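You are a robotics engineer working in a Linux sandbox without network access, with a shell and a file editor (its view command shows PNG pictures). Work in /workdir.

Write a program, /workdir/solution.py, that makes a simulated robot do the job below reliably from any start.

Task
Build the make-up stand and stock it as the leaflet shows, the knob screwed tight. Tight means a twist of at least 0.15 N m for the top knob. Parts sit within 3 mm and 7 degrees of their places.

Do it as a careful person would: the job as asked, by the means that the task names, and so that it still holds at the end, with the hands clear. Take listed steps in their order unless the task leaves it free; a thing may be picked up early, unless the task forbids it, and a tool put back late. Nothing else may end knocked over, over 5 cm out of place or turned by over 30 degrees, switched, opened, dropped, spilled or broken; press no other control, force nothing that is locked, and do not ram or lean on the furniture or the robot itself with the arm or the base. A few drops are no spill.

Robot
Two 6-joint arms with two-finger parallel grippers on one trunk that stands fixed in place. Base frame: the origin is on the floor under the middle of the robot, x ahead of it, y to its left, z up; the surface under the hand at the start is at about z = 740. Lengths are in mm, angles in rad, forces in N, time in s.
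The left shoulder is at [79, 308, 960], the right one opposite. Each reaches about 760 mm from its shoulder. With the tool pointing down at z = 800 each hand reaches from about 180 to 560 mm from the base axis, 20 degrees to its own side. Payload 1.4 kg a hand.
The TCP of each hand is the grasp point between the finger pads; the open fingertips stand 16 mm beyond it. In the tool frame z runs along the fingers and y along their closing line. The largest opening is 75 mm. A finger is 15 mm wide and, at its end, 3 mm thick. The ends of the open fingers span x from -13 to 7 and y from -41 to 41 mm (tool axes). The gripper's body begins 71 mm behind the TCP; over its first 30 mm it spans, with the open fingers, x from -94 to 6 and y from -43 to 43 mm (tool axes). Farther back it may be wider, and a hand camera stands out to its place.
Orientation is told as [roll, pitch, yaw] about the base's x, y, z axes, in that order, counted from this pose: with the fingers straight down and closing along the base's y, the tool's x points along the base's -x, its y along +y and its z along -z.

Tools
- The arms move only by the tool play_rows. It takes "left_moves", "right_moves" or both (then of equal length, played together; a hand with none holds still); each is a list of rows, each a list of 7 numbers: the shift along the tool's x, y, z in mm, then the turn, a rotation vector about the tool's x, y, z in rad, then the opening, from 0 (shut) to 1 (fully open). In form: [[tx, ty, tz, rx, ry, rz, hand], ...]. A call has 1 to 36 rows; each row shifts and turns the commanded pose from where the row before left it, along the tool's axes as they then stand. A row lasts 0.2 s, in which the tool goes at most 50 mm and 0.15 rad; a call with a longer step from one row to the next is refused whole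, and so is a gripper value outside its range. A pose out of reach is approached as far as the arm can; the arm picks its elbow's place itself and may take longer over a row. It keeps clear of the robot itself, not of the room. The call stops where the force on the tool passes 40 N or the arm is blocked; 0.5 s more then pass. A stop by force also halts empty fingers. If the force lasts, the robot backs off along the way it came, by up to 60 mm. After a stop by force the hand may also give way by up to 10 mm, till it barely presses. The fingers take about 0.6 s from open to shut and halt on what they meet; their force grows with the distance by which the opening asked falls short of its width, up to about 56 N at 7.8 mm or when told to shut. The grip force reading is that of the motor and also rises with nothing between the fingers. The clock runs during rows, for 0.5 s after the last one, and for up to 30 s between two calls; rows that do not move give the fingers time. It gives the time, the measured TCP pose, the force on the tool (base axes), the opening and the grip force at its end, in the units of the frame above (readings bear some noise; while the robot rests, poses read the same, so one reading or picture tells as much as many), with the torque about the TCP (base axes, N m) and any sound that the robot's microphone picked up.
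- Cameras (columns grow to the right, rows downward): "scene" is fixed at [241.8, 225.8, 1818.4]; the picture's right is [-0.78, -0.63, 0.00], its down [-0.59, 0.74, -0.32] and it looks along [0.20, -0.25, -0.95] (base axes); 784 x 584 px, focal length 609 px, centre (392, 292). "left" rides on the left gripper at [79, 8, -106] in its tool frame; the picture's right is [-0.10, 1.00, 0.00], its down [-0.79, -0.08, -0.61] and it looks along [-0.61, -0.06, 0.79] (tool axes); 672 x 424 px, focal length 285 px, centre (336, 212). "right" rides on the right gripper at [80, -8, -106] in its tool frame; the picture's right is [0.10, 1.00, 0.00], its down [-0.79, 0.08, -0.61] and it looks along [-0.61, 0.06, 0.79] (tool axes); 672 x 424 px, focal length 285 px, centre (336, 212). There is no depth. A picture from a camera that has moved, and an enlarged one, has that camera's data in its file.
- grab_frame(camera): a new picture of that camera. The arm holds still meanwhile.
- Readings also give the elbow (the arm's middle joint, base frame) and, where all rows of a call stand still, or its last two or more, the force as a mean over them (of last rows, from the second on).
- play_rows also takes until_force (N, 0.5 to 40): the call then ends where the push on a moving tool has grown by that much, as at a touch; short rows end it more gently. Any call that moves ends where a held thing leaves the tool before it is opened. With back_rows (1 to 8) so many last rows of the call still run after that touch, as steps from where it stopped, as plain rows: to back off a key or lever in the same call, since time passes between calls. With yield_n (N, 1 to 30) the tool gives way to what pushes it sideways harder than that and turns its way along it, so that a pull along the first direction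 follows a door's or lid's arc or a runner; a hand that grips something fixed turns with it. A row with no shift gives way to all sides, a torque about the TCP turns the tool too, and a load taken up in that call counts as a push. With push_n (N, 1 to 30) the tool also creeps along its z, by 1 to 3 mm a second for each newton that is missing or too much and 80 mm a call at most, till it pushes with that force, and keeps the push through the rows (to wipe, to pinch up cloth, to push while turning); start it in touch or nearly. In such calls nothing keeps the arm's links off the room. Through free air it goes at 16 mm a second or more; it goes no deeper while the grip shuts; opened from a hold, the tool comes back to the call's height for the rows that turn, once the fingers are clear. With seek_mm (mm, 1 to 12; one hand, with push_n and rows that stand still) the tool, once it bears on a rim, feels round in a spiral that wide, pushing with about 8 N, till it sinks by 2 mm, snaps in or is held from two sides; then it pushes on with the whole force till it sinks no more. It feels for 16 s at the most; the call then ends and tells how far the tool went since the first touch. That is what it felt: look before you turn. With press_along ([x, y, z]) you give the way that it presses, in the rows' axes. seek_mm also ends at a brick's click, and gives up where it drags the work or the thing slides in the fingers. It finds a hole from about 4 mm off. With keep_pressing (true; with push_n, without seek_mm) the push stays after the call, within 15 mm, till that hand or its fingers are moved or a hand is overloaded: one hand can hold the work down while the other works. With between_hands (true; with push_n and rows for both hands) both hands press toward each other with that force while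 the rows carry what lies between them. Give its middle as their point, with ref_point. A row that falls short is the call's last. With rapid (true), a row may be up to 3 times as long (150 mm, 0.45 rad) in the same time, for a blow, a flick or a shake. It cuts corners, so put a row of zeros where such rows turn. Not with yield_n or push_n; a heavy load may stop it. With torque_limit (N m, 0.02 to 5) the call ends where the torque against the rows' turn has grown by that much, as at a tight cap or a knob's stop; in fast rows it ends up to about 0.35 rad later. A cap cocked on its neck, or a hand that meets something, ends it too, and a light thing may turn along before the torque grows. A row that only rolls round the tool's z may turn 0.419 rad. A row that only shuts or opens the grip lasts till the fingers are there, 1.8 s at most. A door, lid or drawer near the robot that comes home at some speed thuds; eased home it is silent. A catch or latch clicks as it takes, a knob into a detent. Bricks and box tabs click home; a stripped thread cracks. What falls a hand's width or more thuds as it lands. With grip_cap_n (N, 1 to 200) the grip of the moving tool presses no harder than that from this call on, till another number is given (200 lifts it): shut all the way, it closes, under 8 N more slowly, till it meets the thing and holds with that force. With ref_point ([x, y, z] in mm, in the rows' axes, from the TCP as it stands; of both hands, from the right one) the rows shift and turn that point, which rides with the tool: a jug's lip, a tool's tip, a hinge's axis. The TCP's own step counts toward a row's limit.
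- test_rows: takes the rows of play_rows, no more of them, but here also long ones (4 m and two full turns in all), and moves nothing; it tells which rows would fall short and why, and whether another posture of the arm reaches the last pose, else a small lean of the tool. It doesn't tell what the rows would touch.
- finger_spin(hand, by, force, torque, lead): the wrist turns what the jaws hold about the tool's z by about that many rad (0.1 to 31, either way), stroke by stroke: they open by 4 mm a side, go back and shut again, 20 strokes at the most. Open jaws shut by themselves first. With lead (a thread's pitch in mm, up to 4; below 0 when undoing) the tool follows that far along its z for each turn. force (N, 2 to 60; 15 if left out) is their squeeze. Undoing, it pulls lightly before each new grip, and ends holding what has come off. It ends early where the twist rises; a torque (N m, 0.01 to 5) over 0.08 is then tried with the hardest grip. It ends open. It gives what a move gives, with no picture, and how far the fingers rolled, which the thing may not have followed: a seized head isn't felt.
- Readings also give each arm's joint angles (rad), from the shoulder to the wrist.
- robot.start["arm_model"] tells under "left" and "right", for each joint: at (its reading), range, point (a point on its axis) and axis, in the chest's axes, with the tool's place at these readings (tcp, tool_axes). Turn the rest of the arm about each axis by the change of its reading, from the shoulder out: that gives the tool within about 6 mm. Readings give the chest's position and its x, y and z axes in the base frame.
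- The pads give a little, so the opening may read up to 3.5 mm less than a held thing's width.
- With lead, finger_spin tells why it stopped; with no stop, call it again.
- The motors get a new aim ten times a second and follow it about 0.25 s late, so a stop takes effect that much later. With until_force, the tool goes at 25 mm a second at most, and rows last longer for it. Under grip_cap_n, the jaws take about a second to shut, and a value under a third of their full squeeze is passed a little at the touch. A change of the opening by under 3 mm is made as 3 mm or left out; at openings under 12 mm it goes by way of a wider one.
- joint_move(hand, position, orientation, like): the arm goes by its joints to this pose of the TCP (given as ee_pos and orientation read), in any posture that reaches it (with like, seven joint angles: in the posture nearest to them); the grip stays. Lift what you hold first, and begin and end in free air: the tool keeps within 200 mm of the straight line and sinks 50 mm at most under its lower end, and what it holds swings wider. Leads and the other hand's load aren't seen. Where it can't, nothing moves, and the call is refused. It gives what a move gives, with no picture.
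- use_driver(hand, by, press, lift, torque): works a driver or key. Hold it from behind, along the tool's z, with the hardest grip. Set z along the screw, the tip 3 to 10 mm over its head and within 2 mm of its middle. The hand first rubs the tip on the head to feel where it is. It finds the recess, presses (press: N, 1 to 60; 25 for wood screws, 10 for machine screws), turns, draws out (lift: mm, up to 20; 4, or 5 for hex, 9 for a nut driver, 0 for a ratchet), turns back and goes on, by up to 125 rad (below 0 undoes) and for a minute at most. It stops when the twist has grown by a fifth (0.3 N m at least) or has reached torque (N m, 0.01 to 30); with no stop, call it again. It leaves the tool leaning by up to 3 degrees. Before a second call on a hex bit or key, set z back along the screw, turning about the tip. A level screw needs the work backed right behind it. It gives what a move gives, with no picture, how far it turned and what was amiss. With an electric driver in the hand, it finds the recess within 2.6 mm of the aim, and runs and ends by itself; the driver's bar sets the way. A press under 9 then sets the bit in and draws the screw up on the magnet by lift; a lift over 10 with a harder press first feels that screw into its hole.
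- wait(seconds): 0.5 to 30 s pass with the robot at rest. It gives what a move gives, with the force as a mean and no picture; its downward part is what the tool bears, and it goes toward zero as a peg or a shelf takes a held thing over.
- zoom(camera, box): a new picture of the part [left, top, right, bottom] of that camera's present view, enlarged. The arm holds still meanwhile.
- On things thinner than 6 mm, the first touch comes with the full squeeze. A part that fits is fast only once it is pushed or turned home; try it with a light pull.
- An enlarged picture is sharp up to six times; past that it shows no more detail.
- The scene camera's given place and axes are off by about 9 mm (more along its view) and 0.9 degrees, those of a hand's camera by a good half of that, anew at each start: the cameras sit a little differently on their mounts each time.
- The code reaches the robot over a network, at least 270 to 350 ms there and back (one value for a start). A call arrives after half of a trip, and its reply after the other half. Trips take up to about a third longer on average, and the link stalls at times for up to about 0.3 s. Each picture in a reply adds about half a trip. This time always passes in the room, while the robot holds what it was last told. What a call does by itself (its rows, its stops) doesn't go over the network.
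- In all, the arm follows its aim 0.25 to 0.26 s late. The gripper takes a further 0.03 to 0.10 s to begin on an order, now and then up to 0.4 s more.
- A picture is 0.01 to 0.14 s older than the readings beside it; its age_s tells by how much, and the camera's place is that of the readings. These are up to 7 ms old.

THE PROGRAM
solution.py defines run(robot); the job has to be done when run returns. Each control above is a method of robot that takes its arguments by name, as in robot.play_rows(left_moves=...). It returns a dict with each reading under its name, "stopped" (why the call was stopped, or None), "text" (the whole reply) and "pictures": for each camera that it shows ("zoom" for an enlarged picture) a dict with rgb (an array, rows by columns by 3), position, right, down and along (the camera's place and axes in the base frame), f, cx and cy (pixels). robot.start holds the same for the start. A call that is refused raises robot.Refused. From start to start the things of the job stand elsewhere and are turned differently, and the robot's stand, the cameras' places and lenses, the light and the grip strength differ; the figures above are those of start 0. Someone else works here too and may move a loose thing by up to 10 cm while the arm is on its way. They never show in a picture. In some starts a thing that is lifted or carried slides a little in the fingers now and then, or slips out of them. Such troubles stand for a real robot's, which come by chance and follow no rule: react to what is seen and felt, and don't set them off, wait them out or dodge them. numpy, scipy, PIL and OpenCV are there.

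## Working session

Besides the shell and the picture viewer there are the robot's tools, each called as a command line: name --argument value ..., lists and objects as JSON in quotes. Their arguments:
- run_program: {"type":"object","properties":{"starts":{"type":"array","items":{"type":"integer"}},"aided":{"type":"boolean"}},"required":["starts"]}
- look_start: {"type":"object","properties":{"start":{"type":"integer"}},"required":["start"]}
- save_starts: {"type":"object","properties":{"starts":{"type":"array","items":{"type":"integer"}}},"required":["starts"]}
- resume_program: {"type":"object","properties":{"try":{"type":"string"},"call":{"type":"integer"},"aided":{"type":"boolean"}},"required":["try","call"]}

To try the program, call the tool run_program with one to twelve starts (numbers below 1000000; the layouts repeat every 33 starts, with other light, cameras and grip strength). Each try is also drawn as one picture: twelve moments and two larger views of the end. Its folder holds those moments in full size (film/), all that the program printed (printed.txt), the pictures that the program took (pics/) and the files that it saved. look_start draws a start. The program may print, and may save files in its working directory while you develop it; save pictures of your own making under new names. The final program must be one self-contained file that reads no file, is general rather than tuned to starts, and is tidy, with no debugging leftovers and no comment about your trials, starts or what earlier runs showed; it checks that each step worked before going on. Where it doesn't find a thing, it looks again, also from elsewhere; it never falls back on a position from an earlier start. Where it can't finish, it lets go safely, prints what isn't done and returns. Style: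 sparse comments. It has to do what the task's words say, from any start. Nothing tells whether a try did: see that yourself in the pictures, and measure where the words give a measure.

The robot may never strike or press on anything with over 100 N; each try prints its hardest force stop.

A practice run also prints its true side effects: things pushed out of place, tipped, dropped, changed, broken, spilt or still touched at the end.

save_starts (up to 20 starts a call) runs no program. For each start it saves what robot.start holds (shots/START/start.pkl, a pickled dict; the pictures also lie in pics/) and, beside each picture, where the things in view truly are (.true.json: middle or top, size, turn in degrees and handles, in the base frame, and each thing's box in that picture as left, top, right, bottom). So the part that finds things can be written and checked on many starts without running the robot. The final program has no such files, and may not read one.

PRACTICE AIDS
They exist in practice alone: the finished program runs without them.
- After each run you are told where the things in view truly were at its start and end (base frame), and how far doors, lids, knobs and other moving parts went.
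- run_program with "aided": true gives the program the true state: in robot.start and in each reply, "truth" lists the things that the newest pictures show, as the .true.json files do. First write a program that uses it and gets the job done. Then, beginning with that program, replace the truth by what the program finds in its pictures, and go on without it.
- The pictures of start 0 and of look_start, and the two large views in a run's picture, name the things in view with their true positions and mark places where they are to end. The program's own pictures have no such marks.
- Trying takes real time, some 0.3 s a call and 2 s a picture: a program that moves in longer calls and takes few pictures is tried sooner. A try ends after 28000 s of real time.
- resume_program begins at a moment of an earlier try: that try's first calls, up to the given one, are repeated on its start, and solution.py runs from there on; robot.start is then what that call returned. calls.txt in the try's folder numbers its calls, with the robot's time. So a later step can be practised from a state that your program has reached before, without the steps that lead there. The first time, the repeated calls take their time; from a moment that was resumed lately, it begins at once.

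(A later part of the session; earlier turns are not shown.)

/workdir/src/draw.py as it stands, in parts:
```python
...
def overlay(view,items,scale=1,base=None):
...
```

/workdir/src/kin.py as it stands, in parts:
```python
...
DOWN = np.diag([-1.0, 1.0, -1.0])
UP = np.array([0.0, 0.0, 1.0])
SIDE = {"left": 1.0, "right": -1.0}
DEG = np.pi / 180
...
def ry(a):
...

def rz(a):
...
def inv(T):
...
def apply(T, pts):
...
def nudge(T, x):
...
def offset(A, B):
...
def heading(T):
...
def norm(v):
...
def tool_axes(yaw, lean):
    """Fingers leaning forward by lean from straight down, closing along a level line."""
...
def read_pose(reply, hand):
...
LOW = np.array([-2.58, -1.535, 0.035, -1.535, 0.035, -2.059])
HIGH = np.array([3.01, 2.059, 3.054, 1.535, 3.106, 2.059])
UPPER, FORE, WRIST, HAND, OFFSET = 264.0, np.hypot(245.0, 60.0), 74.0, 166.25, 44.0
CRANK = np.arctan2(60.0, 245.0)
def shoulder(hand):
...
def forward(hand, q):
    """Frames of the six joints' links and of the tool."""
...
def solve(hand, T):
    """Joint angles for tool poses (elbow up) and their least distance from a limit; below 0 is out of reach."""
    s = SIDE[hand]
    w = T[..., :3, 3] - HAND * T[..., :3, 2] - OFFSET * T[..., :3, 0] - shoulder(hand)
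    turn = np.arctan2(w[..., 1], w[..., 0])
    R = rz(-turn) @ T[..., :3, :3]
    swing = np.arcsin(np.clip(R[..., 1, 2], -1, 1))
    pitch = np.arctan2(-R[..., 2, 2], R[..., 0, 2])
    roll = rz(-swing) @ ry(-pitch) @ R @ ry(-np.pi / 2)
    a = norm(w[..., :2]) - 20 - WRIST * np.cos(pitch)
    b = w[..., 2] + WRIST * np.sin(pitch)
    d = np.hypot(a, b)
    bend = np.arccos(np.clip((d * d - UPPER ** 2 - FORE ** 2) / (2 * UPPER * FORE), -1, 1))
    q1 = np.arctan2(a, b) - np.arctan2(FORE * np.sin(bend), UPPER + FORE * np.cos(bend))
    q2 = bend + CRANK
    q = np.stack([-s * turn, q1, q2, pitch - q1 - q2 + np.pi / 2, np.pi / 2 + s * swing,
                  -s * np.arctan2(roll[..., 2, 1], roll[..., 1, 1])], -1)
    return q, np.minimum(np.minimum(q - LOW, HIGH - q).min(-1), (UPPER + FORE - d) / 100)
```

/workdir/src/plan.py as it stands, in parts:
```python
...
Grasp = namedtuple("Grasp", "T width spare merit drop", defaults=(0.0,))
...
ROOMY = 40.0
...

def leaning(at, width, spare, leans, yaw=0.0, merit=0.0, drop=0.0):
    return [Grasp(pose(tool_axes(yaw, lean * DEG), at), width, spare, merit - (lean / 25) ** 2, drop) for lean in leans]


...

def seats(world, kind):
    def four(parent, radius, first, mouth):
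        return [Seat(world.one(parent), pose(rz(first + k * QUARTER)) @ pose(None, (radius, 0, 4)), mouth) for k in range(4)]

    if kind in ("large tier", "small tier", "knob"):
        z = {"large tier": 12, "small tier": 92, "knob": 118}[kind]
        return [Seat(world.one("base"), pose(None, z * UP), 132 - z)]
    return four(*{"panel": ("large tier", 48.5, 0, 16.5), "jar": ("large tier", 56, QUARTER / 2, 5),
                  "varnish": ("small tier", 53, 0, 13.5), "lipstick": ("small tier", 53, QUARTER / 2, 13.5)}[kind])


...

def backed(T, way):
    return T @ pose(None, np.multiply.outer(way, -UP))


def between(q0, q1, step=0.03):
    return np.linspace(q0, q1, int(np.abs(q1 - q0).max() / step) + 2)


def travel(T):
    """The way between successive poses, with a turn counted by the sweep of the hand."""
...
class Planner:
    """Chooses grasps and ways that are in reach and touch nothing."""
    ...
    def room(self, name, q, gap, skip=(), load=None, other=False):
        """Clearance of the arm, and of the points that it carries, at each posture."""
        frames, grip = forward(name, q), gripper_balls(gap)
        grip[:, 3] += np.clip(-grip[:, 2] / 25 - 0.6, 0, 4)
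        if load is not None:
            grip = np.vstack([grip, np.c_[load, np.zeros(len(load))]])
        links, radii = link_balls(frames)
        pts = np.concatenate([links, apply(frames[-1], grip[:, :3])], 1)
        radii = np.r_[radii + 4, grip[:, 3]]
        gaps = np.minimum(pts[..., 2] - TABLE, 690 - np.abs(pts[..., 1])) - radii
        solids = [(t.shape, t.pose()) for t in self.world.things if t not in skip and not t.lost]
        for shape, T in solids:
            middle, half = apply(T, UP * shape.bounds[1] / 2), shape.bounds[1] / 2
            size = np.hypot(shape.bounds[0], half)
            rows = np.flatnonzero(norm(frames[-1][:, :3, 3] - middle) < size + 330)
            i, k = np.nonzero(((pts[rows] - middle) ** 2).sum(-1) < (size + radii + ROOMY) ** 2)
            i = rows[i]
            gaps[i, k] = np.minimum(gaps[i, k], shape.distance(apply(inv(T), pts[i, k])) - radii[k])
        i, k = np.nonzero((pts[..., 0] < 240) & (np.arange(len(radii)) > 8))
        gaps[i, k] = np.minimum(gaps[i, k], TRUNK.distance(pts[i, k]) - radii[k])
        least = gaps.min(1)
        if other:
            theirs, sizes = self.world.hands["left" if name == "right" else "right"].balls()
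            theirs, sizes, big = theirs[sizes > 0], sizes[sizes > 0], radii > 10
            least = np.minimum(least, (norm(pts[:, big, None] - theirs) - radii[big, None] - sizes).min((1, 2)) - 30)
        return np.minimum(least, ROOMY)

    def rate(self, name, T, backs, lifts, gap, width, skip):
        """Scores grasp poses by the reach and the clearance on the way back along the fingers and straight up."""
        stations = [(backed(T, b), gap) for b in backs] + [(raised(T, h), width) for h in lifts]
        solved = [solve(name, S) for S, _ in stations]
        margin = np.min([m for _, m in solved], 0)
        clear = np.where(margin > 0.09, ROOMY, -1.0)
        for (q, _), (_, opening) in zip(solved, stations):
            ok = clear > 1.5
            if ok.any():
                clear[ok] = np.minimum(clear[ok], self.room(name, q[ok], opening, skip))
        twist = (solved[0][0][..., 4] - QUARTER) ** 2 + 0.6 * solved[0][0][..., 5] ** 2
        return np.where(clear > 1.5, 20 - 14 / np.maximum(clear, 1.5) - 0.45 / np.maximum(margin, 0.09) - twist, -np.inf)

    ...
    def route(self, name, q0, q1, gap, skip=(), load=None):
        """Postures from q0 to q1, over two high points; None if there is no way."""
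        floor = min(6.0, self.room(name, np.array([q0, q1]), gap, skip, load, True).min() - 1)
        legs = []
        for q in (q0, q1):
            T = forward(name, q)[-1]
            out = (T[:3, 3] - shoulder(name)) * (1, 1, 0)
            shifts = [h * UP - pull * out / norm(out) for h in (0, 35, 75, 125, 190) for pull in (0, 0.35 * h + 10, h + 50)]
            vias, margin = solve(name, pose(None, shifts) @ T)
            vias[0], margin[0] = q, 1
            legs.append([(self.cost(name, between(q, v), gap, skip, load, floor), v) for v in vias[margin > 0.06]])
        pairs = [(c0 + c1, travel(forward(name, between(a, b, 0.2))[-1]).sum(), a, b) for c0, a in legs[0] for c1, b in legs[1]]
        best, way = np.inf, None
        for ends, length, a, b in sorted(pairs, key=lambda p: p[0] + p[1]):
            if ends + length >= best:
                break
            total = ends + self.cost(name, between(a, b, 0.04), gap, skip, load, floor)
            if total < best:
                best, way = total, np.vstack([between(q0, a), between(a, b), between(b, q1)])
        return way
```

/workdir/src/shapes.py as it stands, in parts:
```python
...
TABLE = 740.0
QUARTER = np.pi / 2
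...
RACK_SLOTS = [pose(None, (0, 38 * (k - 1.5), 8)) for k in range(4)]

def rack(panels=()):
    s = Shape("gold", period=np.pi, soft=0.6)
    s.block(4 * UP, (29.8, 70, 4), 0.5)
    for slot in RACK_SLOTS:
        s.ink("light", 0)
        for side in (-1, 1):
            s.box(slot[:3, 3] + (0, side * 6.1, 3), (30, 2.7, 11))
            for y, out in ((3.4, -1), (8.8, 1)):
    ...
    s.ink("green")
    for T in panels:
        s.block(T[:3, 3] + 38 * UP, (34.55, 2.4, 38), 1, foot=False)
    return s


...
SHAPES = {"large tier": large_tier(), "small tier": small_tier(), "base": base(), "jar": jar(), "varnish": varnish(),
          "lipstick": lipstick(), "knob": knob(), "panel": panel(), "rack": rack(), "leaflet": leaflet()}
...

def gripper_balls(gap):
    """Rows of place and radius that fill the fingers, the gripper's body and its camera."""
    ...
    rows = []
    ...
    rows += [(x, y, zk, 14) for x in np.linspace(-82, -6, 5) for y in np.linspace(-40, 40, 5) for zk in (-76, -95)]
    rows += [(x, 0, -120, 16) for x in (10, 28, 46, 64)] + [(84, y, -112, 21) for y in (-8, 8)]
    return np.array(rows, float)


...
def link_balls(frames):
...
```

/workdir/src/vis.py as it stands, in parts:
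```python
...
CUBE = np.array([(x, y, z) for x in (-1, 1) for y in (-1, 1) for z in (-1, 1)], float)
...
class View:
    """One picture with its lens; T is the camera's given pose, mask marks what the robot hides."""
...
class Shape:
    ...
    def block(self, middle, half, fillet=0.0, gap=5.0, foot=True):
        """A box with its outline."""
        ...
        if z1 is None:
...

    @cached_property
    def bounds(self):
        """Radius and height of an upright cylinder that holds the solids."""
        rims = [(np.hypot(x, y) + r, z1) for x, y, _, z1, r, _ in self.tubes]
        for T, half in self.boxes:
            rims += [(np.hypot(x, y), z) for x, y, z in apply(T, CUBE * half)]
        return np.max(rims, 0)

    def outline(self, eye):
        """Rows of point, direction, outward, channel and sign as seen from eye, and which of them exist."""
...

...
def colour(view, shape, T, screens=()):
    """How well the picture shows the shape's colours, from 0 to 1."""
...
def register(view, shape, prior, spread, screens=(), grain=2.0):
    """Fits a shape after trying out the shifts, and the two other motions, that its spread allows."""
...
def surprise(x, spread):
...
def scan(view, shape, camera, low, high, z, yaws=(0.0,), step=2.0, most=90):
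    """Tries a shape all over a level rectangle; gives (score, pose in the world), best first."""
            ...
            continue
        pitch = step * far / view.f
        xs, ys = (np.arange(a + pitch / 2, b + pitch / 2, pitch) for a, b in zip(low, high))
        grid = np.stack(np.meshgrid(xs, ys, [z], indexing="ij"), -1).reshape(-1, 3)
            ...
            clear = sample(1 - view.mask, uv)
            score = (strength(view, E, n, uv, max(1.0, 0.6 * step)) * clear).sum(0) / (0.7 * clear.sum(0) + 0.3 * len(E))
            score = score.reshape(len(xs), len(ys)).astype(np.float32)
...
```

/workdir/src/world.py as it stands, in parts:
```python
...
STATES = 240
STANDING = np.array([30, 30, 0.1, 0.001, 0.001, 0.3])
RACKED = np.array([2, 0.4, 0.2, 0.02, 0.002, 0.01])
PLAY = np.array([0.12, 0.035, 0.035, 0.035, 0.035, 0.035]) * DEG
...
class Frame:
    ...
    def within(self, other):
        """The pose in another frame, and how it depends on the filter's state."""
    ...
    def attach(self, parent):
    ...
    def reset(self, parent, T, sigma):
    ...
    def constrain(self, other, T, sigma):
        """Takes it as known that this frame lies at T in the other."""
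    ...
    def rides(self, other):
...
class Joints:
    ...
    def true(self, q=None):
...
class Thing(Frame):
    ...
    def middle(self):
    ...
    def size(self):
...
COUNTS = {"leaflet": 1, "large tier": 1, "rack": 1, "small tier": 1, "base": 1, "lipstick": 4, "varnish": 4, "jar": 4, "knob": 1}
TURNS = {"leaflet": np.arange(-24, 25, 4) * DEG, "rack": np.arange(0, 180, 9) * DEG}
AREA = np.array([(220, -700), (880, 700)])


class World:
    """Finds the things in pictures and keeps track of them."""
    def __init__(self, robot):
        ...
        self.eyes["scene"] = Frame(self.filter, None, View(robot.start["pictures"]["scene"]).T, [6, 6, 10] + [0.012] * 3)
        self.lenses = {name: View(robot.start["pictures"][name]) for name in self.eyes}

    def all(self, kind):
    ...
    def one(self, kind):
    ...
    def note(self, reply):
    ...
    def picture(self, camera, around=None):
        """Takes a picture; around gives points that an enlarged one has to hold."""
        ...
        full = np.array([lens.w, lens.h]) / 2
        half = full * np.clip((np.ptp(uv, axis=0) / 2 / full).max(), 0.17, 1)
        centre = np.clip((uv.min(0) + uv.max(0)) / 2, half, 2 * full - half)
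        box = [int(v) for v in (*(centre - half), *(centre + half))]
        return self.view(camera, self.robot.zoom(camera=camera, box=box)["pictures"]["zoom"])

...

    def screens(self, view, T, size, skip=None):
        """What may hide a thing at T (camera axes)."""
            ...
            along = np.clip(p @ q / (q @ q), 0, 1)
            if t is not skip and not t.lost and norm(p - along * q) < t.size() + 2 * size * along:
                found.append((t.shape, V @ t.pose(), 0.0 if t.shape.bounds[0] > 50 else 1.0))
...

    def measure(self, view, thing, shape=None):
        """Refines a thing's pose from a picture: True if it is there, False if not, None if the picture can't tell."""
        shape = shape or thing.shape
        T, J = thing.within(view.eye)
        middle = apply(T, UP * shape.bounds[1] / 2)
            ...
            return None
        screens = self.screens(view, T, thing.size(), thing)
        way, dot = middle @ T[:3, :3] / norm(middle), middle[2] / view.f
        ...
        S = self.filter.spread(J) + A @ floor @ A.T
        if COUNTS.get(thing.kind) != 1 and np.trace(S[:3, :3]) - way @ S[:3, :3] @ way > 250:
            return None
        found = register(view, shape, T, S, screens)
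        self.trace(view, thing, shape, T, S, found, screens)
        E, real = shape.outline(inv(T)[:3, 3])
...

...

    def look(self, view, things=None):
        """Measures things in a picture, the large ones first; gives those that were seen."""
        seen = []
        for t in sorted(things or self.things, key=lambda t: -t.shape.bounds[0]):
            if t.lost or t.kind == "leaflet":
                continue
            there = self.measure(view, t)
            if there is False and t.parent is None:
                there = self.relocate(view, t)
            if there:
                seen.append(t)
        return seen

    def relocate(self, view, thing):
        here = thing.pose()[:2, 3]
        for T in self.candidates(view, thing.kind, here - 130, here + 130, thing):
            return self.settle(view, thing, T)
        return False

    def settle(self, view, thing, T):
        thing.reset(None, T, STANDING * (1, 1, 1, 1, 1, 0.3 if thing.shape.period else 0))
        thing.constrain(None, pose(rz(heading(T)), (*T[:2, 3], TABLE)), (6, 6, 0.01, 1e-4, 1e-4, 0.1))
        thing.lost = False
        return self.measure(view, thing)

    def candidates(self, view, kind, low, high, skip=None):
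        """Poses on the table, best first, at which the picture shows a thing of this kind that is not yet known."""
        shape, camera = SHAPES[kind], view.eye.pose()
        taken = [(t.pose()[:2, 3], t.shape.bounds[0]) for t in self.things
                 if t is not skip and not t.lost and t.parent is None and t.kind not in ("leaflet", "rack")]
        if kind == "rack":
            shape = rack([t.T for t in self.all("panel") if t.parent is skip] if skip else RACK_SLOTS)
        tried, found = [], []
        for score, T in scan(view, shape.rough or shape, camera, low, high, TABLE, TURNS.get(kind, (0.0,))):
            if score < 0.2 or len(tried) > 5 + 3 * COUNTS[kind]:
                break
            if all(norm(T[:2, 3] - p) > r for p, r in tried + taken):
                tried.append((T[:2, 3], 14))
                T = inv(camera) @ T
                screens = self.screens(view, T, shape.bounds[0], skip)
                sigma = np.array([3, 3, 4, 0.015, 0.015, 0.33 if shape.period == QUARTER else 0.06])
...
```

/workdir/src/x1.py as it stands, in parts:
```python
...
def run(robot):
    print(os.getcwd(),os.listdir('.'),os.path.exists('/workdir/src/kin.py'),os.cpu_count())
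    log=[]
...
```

```bash
cd /workdir && python3 - <<'E'
s=open('src/kin.py').read()
s=s.replace("np.minimum(np.minimum(q - LOW, HIGH - q).min(-1), (UPPER + FORE - d) / 100)","np.minimum(np.minimum(q - LOW, HIGH - q).min(-1) - 0.07, (UPPER + FORE - d) / 100)")
open('src/kin.py','w').write(s)
s=open('src/shapes.py').read()
s=s.replace('''    rows += [(x, 0, -120, 16) for x in (10, 28, 46, 64)] + [(84, y, -112, 21) for y in (-8, 8)]
''','''    rows += [(x, y, -118, 9) for x in range(10, 75, 12) for y in (-6, 6)]
    rows += [(*p, 5) for p in apply(pose(ry(-0.66), (87, 0, -115)), np.mgrid[-1:2, -1:2, -1:2].reshape(3, -1).T * (8, 16, 8))]
''').replace("def gripper_balls(gap):","@lru_cache(64)\ndef gripper_balls(gap):")
open('src/shapes.py','w').write(s)
s=open('src/vis.py').read()
s=s.replace('''    def outline(self, eye):''','''    @cached_property
    def skin(self):
        pts = np.vstack([self.marks[:, :3], self.corners[:, :3]])
        pts = pts[np.linspace(0, len(pts) - 1, 50).astype(int)]
        return np.vstack([pts, pts * (1, 1, 0)])

    def outline(self, eye):''')
open('src/vis.py','w').write(s)

s=open('src/plan.py').read()
s=s.replace('''        frames, grip = forward(name, q), gripper_balls(gap)
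        grip[:, 3] += np.clip(-grip[:, 2] / 25 - 0.6, 0, 4)
''','''        frames, grip = forward(name, q), gripper_balls(gap).copy()
        grip[:, 3] += np.clip(-grip[:, 2] / 25 - 0.6, 0, 2)
''')
s=s.replace("margin > 0.09, ROOMY","margin > 0.025, ROOMY").replace("0.45 / np.maximum(margin, 0.09)","0.3 / np.maximum(margin, 0.025)").replace("margin > 0.06]","margin > 0.02]")
s=s.replace("big = theirs[sizes > 0], sizes[sizes > 0], radii > 10","big = theirs[sizes > 8], sizes[sizes > 8], radii > 10")
a=s.index("def leaning");b=s.index("def seats")
s=s[:a]+'''def leaning(at, width, spare, leans, yaw=0.0, merit=0.0, drop=0.0, short=0.0):
    return [Grasp(backed(pose(tool_axes(yaw, lean * DEG), at), short), width, spare, merit - (lean / 25) ** 2, drop) for lean in leans]


def round_grasps(z, width, spare, tip):
    """The last ones hold with the fingertips alone, to reach farthest."""
    return leaning(z * UP, width, spare, (0, 15, 25, 34, 42, 49)) + leaning(tip * UP, width, spare, (50, 54, 57), merit=-5, short=9)


def backed(T, way):
    return T @ pose(None, np.multiply.outer(way, -UP))


GRASPS = {
    "jar": round_grasps(33, 39, 7, 31),
    "varnish": round_grasps(57, 16.4, 8, 55),
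    "lipstick": round_grasps(60, 20, 8, 56),
    "knob": round_grasps(28, 28, 7, 25),
    "small tier": leaning(23.5 * UP, 28, 6, (0, 15, 25, 35, 42, 48))
    + [g for a in (-30, 30) for g in leaning(23.5 * UP, 38, 5, (40, 48), a * DEG, -12)],
    "large tier": [g for a in (-21 * DEG, 21 * DEG) for side in (-1, 1)
                   for g in leaning(rz(a) @ (86, 0, 23), 4, 6, (0, 15, 25, 33, 40), a + side * QUARTER)],
    "panel": [g for x in (-14, 0, 14) for g in leaning((x, 0, 63), 5, 7, (0, 15, 28, 40), merit=-abs(x) / 20)]
    + [g for drop in (0, 7) for g in leaning(69 * UP, 69, 3, (20, 30, 38, 46), QUARTER, -4 - drop / 2, drop)],
    "base": leaning(111 * UP, 12, 6, (10, 22, 32, 42)),
}


'''+s[b:]
s=s.replace('''def backed(T, way):
    return T @ pose(None, np.multiply.outer(way, -UP))


def between''','def between')
open('src/plan.py','w').write(s)

s=open('src/world.py').read()
a=s.index("    def look(")
s=s[:a]+'''    def look(self, view, things=None):
        """Measures things in a picture, the large ones first; gives those that were seen."""
        results = {}
        for t in sorted(things or self.things, key=lambda t: (COUNTS.get(t.kind) != 1, -t.shape.bounds[0])):
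            if not t.lost and t.kind != "leaflet":
                results[t] = self.measure(view, t)
        for t, there in results.items():
            if there is False and t.parent is None and any(results.values()):
                results[t] = self.relocate(view, t)
        return [t for t, there in results.items() if there]

    def relocate(self, view, thing):
        here = thing.pose()[:2, 3]
        for _, _, T in self.candidates([(view, here - 130, here + 130)], thing.kind, thing):
            return self.settle(view, thing, T)
        return False

    def settle(self, view, thing, T):
        """Starts afresh with a thing that stands on the table and is seen at T (camera axes)."""
        thing.reset(view.eye, T, (4, 4, 4, 0.1, 0.1, 0.1))
        way = T[:3, 3] @ T[:3, :3] * 0.1
        self.filter.P[thing.at, thing.at][:3, :3] += np.outer(way, way)
        thing.attach(None)
        for _ in range(3):
            thing.constrain(None, pose(rz(heading(thing.T)), (*thing.T[:2, 3], TABLE)), (1e4, 1e4, 0.2, 0.002, 0.002, 1e2))
        thing.lost = False
        return self.measure(view, thing)

    def candidates(self, patches, kind, skip=None):
        """Where pictures, each of a rectangle of the table, show a thing of this kind that is not yet known; best first."""
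        shape, found = SHAPES[kind], []
        taken = [(t.pose()[:2, 3], t.shape.bounds[0]) for t in self.things
                 if t is not skip and not t.lost and t.parent is None and t.kind not in ("leaflet", "rack")]
        if kind == "rack":
            shape = rack([t.T for t in self.all("panel") if t.parent is skip] if skip else RACK_SLOTS)
        for view, low, high in patches:
            camera, tried = view.eye.pose(), []
            for score, T in scan(view, shape.rough or shape, camera, low, high, TABLE, TURNS.get(kind, (0.0,))):
                if score < 0.2 or len(tried) > 3 + 2 * COUNTS[kind]:
                    break
                if all(norm(T[:2, 3] - p) > r for p, r in tried + taken):
                    tried.append((T[:2, 3], 14))
                    T = inv(camera) @ T
                    screens = self.screens(view, T, shape.bounds[0], skip)
                    sigma = np.array([3, 3, 3, 0.015, 0.015, 0.33 if shape.period == QUARTER else 0.06])
                    f = register(view, shape, T, np.diag(sigma ** 2), screens)
                    quality, tint = f.quality * f.count / (f.count + 12), colour(view, shape, f.T, screens)
                    self.trace(view, kind, quality, tint, score, f.T)
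                    if quality > (0.44 if COUNTS[kind] > 1 else 0.6) and tint > 0.55:
                        found.append((quality + score, view, f.T))
        best = []
        for score, view, T in sorted(found, key=lambda f: -f[0]):
            eye, place = view.eye.pose()[:3, 3], apply(view.eye.pose(), T[:3, 3])
            place = (eye + (place - eye) * (TABLE - eye[2]) / (place[2] - eye[2]))[:2]
            if all(norm(place - p) > r + 0.6 * min(shape.bounds[0], 40) for p, r in taken):
                best.append((score, view, T))
                taken.append((place, shape.bounds[0]))
        return best

    def missing(self):
        return [kind for kind, count in COUNTS.items() if sum(not t.lost for t in self.all(kind)) < count]

    def discover(self, patches, kinds=COUNTS):
        """Searches pictures for whatever is missing."""
        for kind in (k for k in self.missing() if k in kinds):
            for _, view, T in self.candidates(patches, kind):
                if kind not in self.missing():
                    break
                lost = [t for t in self.all(kind) if t.lost]
                thing = lost[0] if lost else Thing(self.filter, kind, None, T, np.zeros(6))
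                self.settle(view, thing, T)
                if not lost:
                    self.things.append(thing)
                    if kind == "rack":
                        self.things += [Thing(self.filter, "panel", thing, slot, RACKED) for slot in RACK_SLOTS]

    def scan_table(self):
        """Goes over the table with the fixed camera, strip by strip."""
        if "leaflet" in self.missing():
            self.discover([(self.picture("scene"), (540, -350), (850, 350))], ["leaflet"])
        patches = []
        for y in (-450, -150, 150, 450):
            view = self.picture("scene", (530, y, TABLE + 40) + CUBE * (290, 200, 40))
            self.look(view)
            patches.append((view, (230, y - 170), (830, y + 170)))
        self.discover(patches)
'''
s=s.replace("self.trace(view, thing, shape, T, S, found, screens)","self.trace(view, thing, T, S, found, screens)")
s=s.replace('''    def measure(self, view, thing, shape=None):''','''    def measure(self, view, thing):''').replace("        shape = shape or thing.shape\n        T, J = thing.within(view.eye)","        shape, (T, J) = thing.shape, thing.within(view.eye)")
s=s.replace('''if COUNTS.get(thing.kind) != 1 and np.trace(S[:3, :3]) - way @ S[:3, :3] @ way > 250:''','''if not shape.rough and np.trace(S[:3, :3]) - way @ S[:3, :3] @ way > 250:''')
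s=s.replace('AREA = np.array([(220, -700), (880, 700)])\n','').replace('STANDING = np.array([30, 30, 0.1, 0.001, 0.001, 0.3])\n','')
s=s.replace('''        self.lenses = {name: View(robot.start["pictures"][name]) for name in self.eyes}
''','''        self.lenses = {name: View(robot.start["pictures"][name]) for name in self.eyes}
''')
s=s.replace('''        half = full * np.clip((np.ptp(uv, axis=0) / 2 / full).max(), 0.17, 1)
''','''        half = full * np.clip((np.ptp(uv, axis=0) / 2 / full).max(), 0.17, 1)
        if half[0] > 0.9 * full[0]:
            return self.picture(camera)
''')
open('src/world.py','w').write(s)
s=open('src/vis.py').read()
s=s.replace("        pitch = step * far / view.f\n","        pitch = max(step * far / view.f, 2.0)\n").replace("uv, max(1.0, 0.6 * step)) * clear)","uv, min(round(0.6 * pitch * view.f / far, 0), 3.0)) * clear)")
open('src/vis.py','w').write(s)
E
cat > src/arm.py <<'E'
from plan import *


class Trouble(Exception):
    pass


class Arm:
    """Moves one arm by rows; poses given to it are where the fingers are truly to be."""

    def __init__(self, world, name):
        self.world, self.robot, self.name, self.hand = world, world.robot, name, world.hands[name]
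        self.told, self.synced = self.hand.read, False
        self.gap, self.lead = 75.0, np.zeros(6)

    def pose(self):
        return self.hand.tool.pose()

    def command(self, T):
        joints = self.hand.joints
        q = solve(self.name, T @ inv(self.hand.tool.within(joints)[0]))[0]
        q = 2 * q - joints.true(q) + self.lead
        q[2] = max(q[2], CRANK + 0.06)
        return forward(self.name, np.clip(q, LOW + 0.005, HIGH - 0.005))[-1]

    def trim(self):
        """Makes up from now on for what the joints lag behind their command."""
        self.lead = np.clip(solve(self.name, self.told)[0] - self.hand.joints.q, -0.06, 0.06)

    def sync(self):
        """After a stop the commanded pose is known only roughly; this sets it anew."""
        if not self.synced:
            yaw, pitch, roll = Rot.from_matrix(self.told[:3, :3] @ DOWN).as_euler("ZYX")
            like = np.insert(self.hand.joints.q, 2, 0).tolist()
            try:
                self.world.note(self.robot.joint_move(hand=self.name, position=self.told[:3, 3].tolist(),
                                                      orientation=[roll, pitch, yaw], like=like))
                self.synced = True
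            except self.robot.Refused:
                pass

    def play(self, steps, **options):
        for k in range(0, len(steps), 36):
            rows = np.c_[steps[k:k + 36], np.full(len(steps[k:k + 36]), self.gap / 75)]
            reply = self.robot.play_rows(**{self.name + "_moves": rows.tolist()}, **options)
            self.world.note(reply)
            for row in rows:
                self.told = nudge(self.told, row[:6])
            if reply["stopped"] or options:
                self.told, self.synced = self.hand.read, False
                if not options:
                    raise Trouble(reply["stopped"])
        return reply

    def slide(self, *targets, pace=10.0, still=0, **options):
        """Goes straight from target to target, by at most pace mm a row."""
        poses = [self.told]
        for T in targets:
            A, B = poses[-1], self.command(T)
            x = offset(A, B)
            n = int(travel(np.array([A, B]))[0] / pace) + 1
            poses += list(nudge(A, np.outer(np.arange(1, n + 1) / n, x)))
        poses = np.array(poses + poses[-1:] * still)
        return self.play(offset(poses[:-1], poses[1:]), **options)

    def follow(self, way, clear):
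        """Goes through postures, slowly where there is little room and toward the end."""
        steps = travel(forward(self.name, way)[-1]) + 1e-6
        left = np.cumsum(steps[::-1])[::-1]
        ticks = np.r_[0, np.cumsum(steps / np.clip(np.minimum(clear[1:] + 6, 14 + left / 3), 10, 42))]
        at = np.linspace(0, ticks[-1], int(ticks[-1]) + 2)[1:]
        self.slide(*forward(self.name, np.array([np.interp(at, ticks, q) for q in way.T]).T)[-1], pace=47, still=1)

    def grip(self, gap):
        self.gap = float(np.clip(gap, 0, 75))
        return self.play(np.zeros((1, 6)))
E
cat > src/job.py <<'E'
from arm import *

ORDER = ["large tier", "panel", "jar", "small tier", "knob", "varnish", "lipstick"]


class Job:
    def __init__(self, robot):
        self.world = World(robot)
        self.plan = Planner(self.world)
        self.arms = {name: Arm(self.world, name) for name in SIDE}
        self.rests = {name: self.resting_places(name) for name in SIDE}
        self.busy = set(SIDE)

    def say(self, *words):
        print(*words)

    def resting_places(self, name):
        """Poses beside the table, first those that hide least of it from the fixed camera."""
        eye, s = self.world.eyes["scene"].pose()[:3, 3], SIDE[name]
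        rays = np.mgrid[300:760:50, -500:501:50, 770:771].reshape(3, -1).T - eye
        rays /= norm(rays)[:, None]

        def hidden(T):
            pts, radii = link_balls(forward(name, solve(name, T)[0]))
            along = rays @ (pts - eye).T
            return (((pts - eye) ** 2).sum(1) - along ** 2 < (radii + 10) ** 2).any(1).sum()

        return sorted((pose(tool_axes(s * a, 0), shoulder(name) + rz(s * a) @ (r, 0, 30))
                       for r in (230, 280) for a in np.array([45, 65, 85, 105]) * DEG if r * np.sin(a) < 265), key=hidden)

    def held(self, arm):
        return [t for t in self.world.things if t.rides(arm.hand.tool)]

    def go(self, arm, T, gap=None):
        """Takes the hand through free air to T, with the other one out of the way."""
        for name in self.busy - {arm.name}:
            self.park(self.arms[name])
        self.busy.add(arm.name)
        self.fly(arm, T, gap)

    def fly(self, arm, T, gap=None):
        arm.sync()
        held = self.held(arm)
        load = np.vstack([apply(t.within(arm.hand.tool)[0], t.shape.skin) for t in held]) if held else None
        widest = round(max(arm.hand.gap, gap or 0))
        goal, margin = solve(arm.name, T)
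        way = self.plan.route(arm.name, solve(arm.name, arm.pose())[0], goal, widest, held, load) if margin > 0 else None
        if way is None:
            raise Trouble("no free way")
        arm.lead = np.zeros(6)
        arm.gap = arm.gap if gap is None else float(np.clip(gap, 0, 75))
        arm.follow(way, self.plan.room(arm.name, way, widest, held, load))

    def park(self, arm):
        self.fly(arm, self.rests[arm.name][0])
        self.busy.discard(arm.name)

    def overlook(self, name, point, height):
        """Looks at a point with the hand's camera, from this far above it; gives the picture."""
        arm, out = self.arms[name], (point - shoulder(name)) * (1, 1, 0)
        for lean in np.array([15, 28, 40, 50]) * DEG:
            T = pose(tool_axes(np.arctan2(out[1], out[0]), lean))
            eye = point + height * (UP - np.tan(lean + 0.38) * out / norm(out))
            T[:3, 3] = eye - (T @ arm.hand.eye.T)[:3, 3]
            q, margin = solve(name, T)
            if margin > 0.1 and self.plan.room(name, q[None], 12)[0] > 35:
                self.go(arm, T, 12)
                return self.world.picture(name)

    def survey(self):
        world = self.world
        for arm in self.arms.values():
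            self.park(arm)
        world.scan_table()
        for name, kind in (("left", "large tier"), ("right", "small tier")):
            for point, height in ((world.one(kind).middle(), 300), (world.one("base").middle(), 200)):
                view = self.overlook(name, point, height)
                if view:
                    world.look(view)
                    world.discover([(view, (230, -620), (830, 620))])
E
cat > src/rig.py <<'E'
"""Development only: logging around the job."""
import pickle,os,time,traceback
import job as J
from job import *
from draw import overlay
np.set_printoptions(precision=1,suppress=True,linewidth=200)
NM={'jar':'night cream jar','varnish':'nail varnish bottle','lipstick':'navy lipstick','panel':'divider panel'}
F=[None];ST={'calls':0,'pics':0,'t':0,'truth':[]}
def log(*a):
    if F[0] is None: F[0]=open('log.txt','w')
    print(*a,file=F[0],flush=True)
class Proxy:
    def __init__(s,robot): s.r=robot;s.start=robot.start;s.Refused=robot.Refused
    def __getstate__(s): return {}
    def __getattr__(s,name):
        if name.startswith('__'): raise AttributeError(name)
        def call(**kw):
            ST['calls']+=1
            try: r=getattr(s.r,name)(**kw)
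            except s.Refused as e: log('REFUSED',name,str(e)[:300]);raise
            ST['t']=r.get('time_s',ST['t'])
            if r.get('truth'): ST['truth']=r['truth']
            if name in('grab_frame','zoom'):
                ST['pics']+=1;ST['pic']=list(r['pictures'].values())[0]
            else:
                h=kw.get('hand') or('left' if 'left_moves' in kw else 'right');o={k:np.round(v,2) for k,v in kw.items() if not k.endswith('moves') and name!='joint_move' and k!='hand'}
                log(f"  c{ST['calls']} t{r['time_s']:.0f} {name[:4]} {h[0]} n{len(kw.get(h+'_moves',()))}",np.array(r[h+'_ee_pos']),'F',np.array(r[h+'_ft_force']),'gap',r[h+'_finger_gap'],r[h+'_finger_force'],o or '',r['stopped'] or '',*[l for l in r['text'].split('\n') if not l.startswith(('time_s','left_','right_','chest','truth','stopped'))])
            return r
        return call
class TWorld(World):
    def view(s,camera,pic):
        v=super().view(camera,pic);v.items=[];v.notes=[];v.n=ST['pics'];v.cam=camera
        os.makedirs('snap',exist_ok=True);keep=s.lenses
        s.lenses={k:type('L',(),{})and None for k in keep}
        pickle.dump((s,camera,{k:x for k,x in pic.items()},v.white,v.grey),open(f'snap/{v.n:03d}.pkl','wb'));s.lenses=keep
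        return v
    def trace(s,view,thing,*a):
        if isinstance(thing,str):
            q,tint,score,T=a
            if q>.35: view.notes.append(f"?{thing[:3]}:{q:.2f}/{tint:.1f}/{score:.2f}")
            return
        T,S,f,screens=a
        if f.count>=15:
            view.items.append((thing.shape,f.T,screens));d=(view.eye.pose()[:3,:3]@(f.T-T)[:3,3])
            view.notes.append(f"{thing.kind[:3]}{'*' if isinstance(thing.parent,Frame) and not isinstance(thing.parent,Thing) else ''}:{f.quality:.2f}/{f.count}/s{surprise(offset(T,f.T),S):.0f}/d{norm(d):.1f}")
    def flush(s,view):
        if view.notes:
            log(f'  p{view.n}',view.cam,f'f{view.f:.0f}',' '.join(view.notes));view.notes=[]
        im=overlay(view,view.items);im[view.mask>0]=im[view.mask>0]//4*3;os.makedirs('ov',exist_ok=True);cv2.imwrite(f'ov/{view.n:03d}.jpg',im)
    def look(s,view,things=None):
        r=super().look(view,things);s.flush(view);return r
    def discover(s,patches,*a):
        super().discover(patches,*a)
        for v,_,_ in patches: s.flush(v)
J.World=TWorld
def truth_of(thing):
    tr=ST['truth'];tr=tr['things'] if isinstance(tr,dict) else tr
    c=[x for x in tr if x['name']==NM.get(thing.kind,thing.kind)]
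    return min(c,key=lambda x:norm(np.array(x['centre'])-thing.middle())) if c else None
class TJob(Job):
    def say(s,*w): log('##',f"c{ST['calls']} t{ST['t']:.0f}",*w)
def start(robot,body):
    t=time.time();j=TJob(Proxy(robot))
    try: body(j)
    except Exception: log(traceback.format_exc());print(traceback.format_exc()[-600:])
    for h in j.world.hands.values(): log(h.name,np.degrees(h.joints.x[:9]),h.tool.parent.T[:3,3])
    pickle.dump([(t.kind,t.pose()) for t in j.world.things],open('lay.pkl','wb'))
    print('missing',j.world.missing(),'real %.0f'%(time.time()-t),ST['calls'],ST['pics'])
E
cat > solution.py <<'E'
import sys;sys.path.insert(0,'/workdir/src')
from rig import *
def run(robot): start(robot,lambda j:j.survey())
E
cat > tmp/fake.py <<'E'
import sys;sys.path.insert(0,'/workdir/src');sys.path.insert(0,'/workdir')
import os;os.makedirs('/workdir/tmp/fk',exist_ok=True);os.chdir('/workdir/tmp/fk')
from kin import *
import pickle,cv2,solution
class Fake:
    class Refused(Exception): pass
    def __init__(s,n):
        s.start=pickle.load(open(f'/workdir/shots/{n}/start.pkl','rb'));s.r={k:v for k,v in s.start.items() if k!='pictures'};s.r.update(stopped=None,text='')
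        s.T={h:read_pose(s.start,h) for h in SIDE}
    def play_rows(s,**kw):
        for h in SIDE:
            for row in kw.get(h+'_moves',[]):
                assert norm(row[:3])<=50 and norm(row[3:6])<=.15,row
                s.T[h]=nudge(s.T[h],row[:6]);s.r[h+'_finger_gap']=row[6]*75
            s.r[h+'_ee_pos']=s.T[h][:3,3].tolist();s.r[h+'_orientation']=Rot.from_matrix(s.T[h][:3,:3]@DOWN).as_euler('ZYX')[::-1].tolist()
        return dict(s.r)
    def joint_move(s,**kw): return dict(s.r)
    def grab_frame(s,camera): return {'pictures':{camera:s.start['pictures'][camera]}}
    def zoom(s,camera,box):
        p=dict(s.start['pictures'][camera]);H,W=p['rgb'].shape[:2];l,t,r,b=box;k=W/(r-l)
        p['rgb']=cv2.resize(p['rgb'][t:b,l:r],None,fx=k,fy=k);p['f']*=k;p['cx']=(p['cx']-l)*k;p['cy']=(p['cy']-t)*k
        return {'pictures':{'zoom':p}}
solution.run(Fake(int(sys.argv[1])))
E
cd tmp && python3 fake.py 0 && cut -c1-220 fk/log.txt
```

```text
missing [] real 38 18 9
  c1 t0 join l n0 [292.1 413.3 962.3] F [-0.1 -0.4  0.3] gap 74.9 0.0   
  c2 t0 play l n8 [222.6 462.6 990. ] F [-0.1 -0.4  0.3] gap 75.0 0.0   
  c3 t0 join r n0 [ 303.9 -253.   963.4] F [-0.4 -1.  -0.1] gap 74.9 0.0   
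  c4 t0 play r n9 [ 222.6 -462.6  990. ] F [-0.4 -1.  -0.1] gap 75.0 0.0   
  p1 scene f609 ?lea:0.79/1.0/0.57 ?lea:0.80/1.0/0.40 ?lea:0.63/1.0/0.34 ?lea:0.50/1.0/0.32 ?lea:0.67/1.0/0.31 ?lea:0.39/1.0/0.31 lea:0.92/90/s1/d8.2
  p2 scene f1212 ?lip:0.63/1.0/0.56 ?lip:0.46/0.0/0.35 ?lip:0.59/1.0/0.34 ?lip:0.42/0.0/0.31 ?lip:0.41/0.0/0.27 ?lip:0.36/0.1/0.25 ?lip:0.36/0.0/0.23 lip:0.71/96/s0/d0.6 ?var:0.60/0.8/0.57 ?var:0.65/0.8/0.56 ?var:0.37/0.
  p3 scene f1018 ?sma:0.96/1.0/0.51 sma:0.98/526/s0/d1.2 ?bas:0.73/1.0/0.38 ?lip:0.63/1.0/0.56 ?lip:0.59/1.0/0.54 ?lip:0.61/1.0/0.52 ?lip:0.51/0.8/0.30 ?lip:0.37/0.0/0.24 ?lip:0.41/0.0/0.24 ?lip:0.37/0.4/0.23 ?lip:0.40/0
  p4 scene f896 ?lar:0.81/1.0/0.65 lar:0.83/620/s1/d5.4 ?bas:0.77/1.0/0.38 bas:0.78/213/s0/d1.2 ?lip:0.43/0.0/0.25 ?var:0.68/0.9/0.58 var:0.77/90/s0/d0.4 ?jar:0.46/1.0/0.37 ?jar:0.47/1.0/0.37 jar:0.53/100/s0/d0.2 jar:0.5
  p5 scene f1224 ?rac:0.78/1.0/0.40 ?rac:0.57/1.0/0.32 ?rac:0.54/1.0/0.27 ?rac:0.43/1.0/0.24 rac:0.49/172/s9/d12.0 ?bas:0.38/0.5/0.20 ?lip:0.48/0.0/0.20 ?jar:0.47/1.0/0.35 jar:0.53/98/s0/d0.4
  c10 t0 play l n11 [414.1 221.8 973. ] F [-0.1 -0.4  0.3] gap 12.0 0.0   
  p6 left f285 lar:0.30/601/s3/d17.1 sma:0.93/115/s2/d14.4 bas:0.88/199/s1/d11.5 pan:0.93/27/s0/d5.1 jar:0.88/96/s3/d3.6 jar:0.85/95/s3/d2.3 jar:0.77/96/s2/d2.5 var:0.84/68/s1/d0.9 lip:0.89/94/s11/d4.9
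  c12 t0 play l n17 [434.4  30.8 916. ] F [-0.1 -0.4  0.3] gap 12.0 0.0   
  p7 left f285 lar:0.30/601/s1/d0.4 sma:0.95/109/s0/d1.5 bas:0.84/199/s0/d0.4 pan:0.96/26/s0/d0.2 jar:0.86/97/s0/d0.8 jar:0.84/95/s0/d0.6 jar:0.77/97/s1/d0.6 var:0.87/68/s0/d0.5 lip:0.89/94/s3/d2.1
  c14 t0 play l n17 [220.  460.7 987.4] F [-0.1 -0.4  0.3] gap 12.0 0.0   
  c15 t0 play r n11 [ 403.7 -211.1  975.3] F [-0.4 -1.  -0.1] gap 12.0 0.0   
  p8 right f285 lar:0.66/525/s3/d37.1 sma:0.59/249/s0/d2.1 bas:0.84/208/s1/d0.7 jar:0.79/96/s1/d0.8 jar:0.76/34/s0/d0.5 var:0.87/87/s0/d0.6 var:0.74/88/s0/d0.5 var:0.02/87/s0/d0.3 lip:0.81/53/s1/d1.1 lip:0.00/17/s0/d0.0 
  p8 right f285 ?kno:0.78/1.0/0.64 kno:0.98/48/s0/d0.5
  c17 t0 play r n11 [448.7 -13.2 929. ] F [-0.4 -1.  -0.1] gap 12.0 0.0   
  p9 right f285 lar:0.66/525/s0/d0.4 sma:0.58/248/s0/d0.3 bas:0.84/208/s1/d0.5 kno:0.98/48/s0/d0.4 jar:0.79/96/s1/d0.6 jar:0.76/34/s0/d0.4 var:0.87/87/s0/d0.3 var:0.75/88/s0/d0.4 var:0.00/87/s0/d0.1 lip:0.81/53/s1/d0.8 l
left [-0.  -2.3  1.2 -2.  -0.7 -0.3 -0.1  0.1  0. ] [0.5 0.1 0.4]
right [-0.8  0.  -0.   0.8  1.9  1.9  0.  -0.  -0. ] [-0.   0.1 -0.1]
```

```bash
cd /workdir && python3 - <<'E'
s=open('src/shapes.py').read()
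s=s.replace("def rack(panels=()):","@lru_cache\ndef rack(full=()):").replace('''    for T in panels:
        s.block(T[:3, 3] + 38 * UP''','''    for k in full:
        s.block(RACK_SLOTS[k][:3, 3] + 38 * UP''')
open('src/shapes.py','w').write(s)
s=open('src/world.py').read()
s=s.replace('''    def screens(self, view, T, size, skip=None):''','''    def figure(self, thing):
        """The shape by which a thing is known, and the things that make it up."""
        if thing.kind != "rack":
            return thing.shape, [thing]
        panels = self.all("panel")
        full = tuple(k for k, t in enumerate(panels) if t.parent is thing)
        return rack(full), [thing] + [panels[k] for k in full]

    def screens(self, view, T, size, skip):''')
s=s.replace("if t is not skip and not t.lost and norm(p","if t not in skip and not t.lost and norm(p")
s=s.replace("shape, (T, J) = thing.shape, thing.within(view.eye)","(shape, parts), (T, J) = self.figure(thing), thing.within(view.eye)")
s=s.replace("self.screens(view, T, thing.size(), thing)","self.screens(view, T, thing.size(), parts)")
s=s.replace('''        shape, found = SHAPES[kind], []
        taken''','''        shape, parts = self.figure(skip) if skip else (rack((0, 1, 2, 3)) if kind == "rack" else SHAPES[kind], [])
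        found = []
        taken''').replace('''        if kind == "rack":
            shape = rack([t.T for t in self.all("panel") if t.parent is skip] if skip else RACK_SLOTS)
''','').replace("shape.bounds[0], skip)","shape.bounds[0], parts)")
s=s.replace('''                self.settle(view, thing, T)
                if not lost:
                    self.things.append(thing)
                    if kind == "rack":
                        self.things += [Thing(self.filter, "panel", thing, slot, RACKED) for slot in RACK_SLOTS]
''','''                if not lost:
                    self.things.append(thing)
                    if kind == "rack":
                        self.things += [Thing(self.filter, "panel", thing, slot, RACKED) for slot in RACK_SLOTS]
                self.settle(view, thing, T)
''')
s=s.replace("self.trace(view, thing, T, S, found, screens)","self.trace(view, thing, shape, T, S, found, screens)")
open('src/world.py','w').write(s)
s=open('src/rig.py').read()
s=s.replace("T,S,f,screens=a","shape,T,S,f,screens=a").replace("view.items.append((thing.shape,","view.items.append((shape,").replace("if q>.35:","if q>.42 and tint>.3:")
open('src/rig.py','w').write(s)
E
cd tmp && python3 fake.py 0 && grep p5 fk/log.txt | cut -c1-200
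```

```text
missing [] real 42 18 9
  p5 scene f1224 ?rac:0.78/1.0/0.40 ?rac:0.57/1.0/0.32 ?rac:0.54/1.0/0.27 ?rac:0.43/1.0/0.24 rac:0.82/283/s2/d2.3 ?jar:0.47/1.0/0.33 jar:0.53/98/s0/d0.4
```

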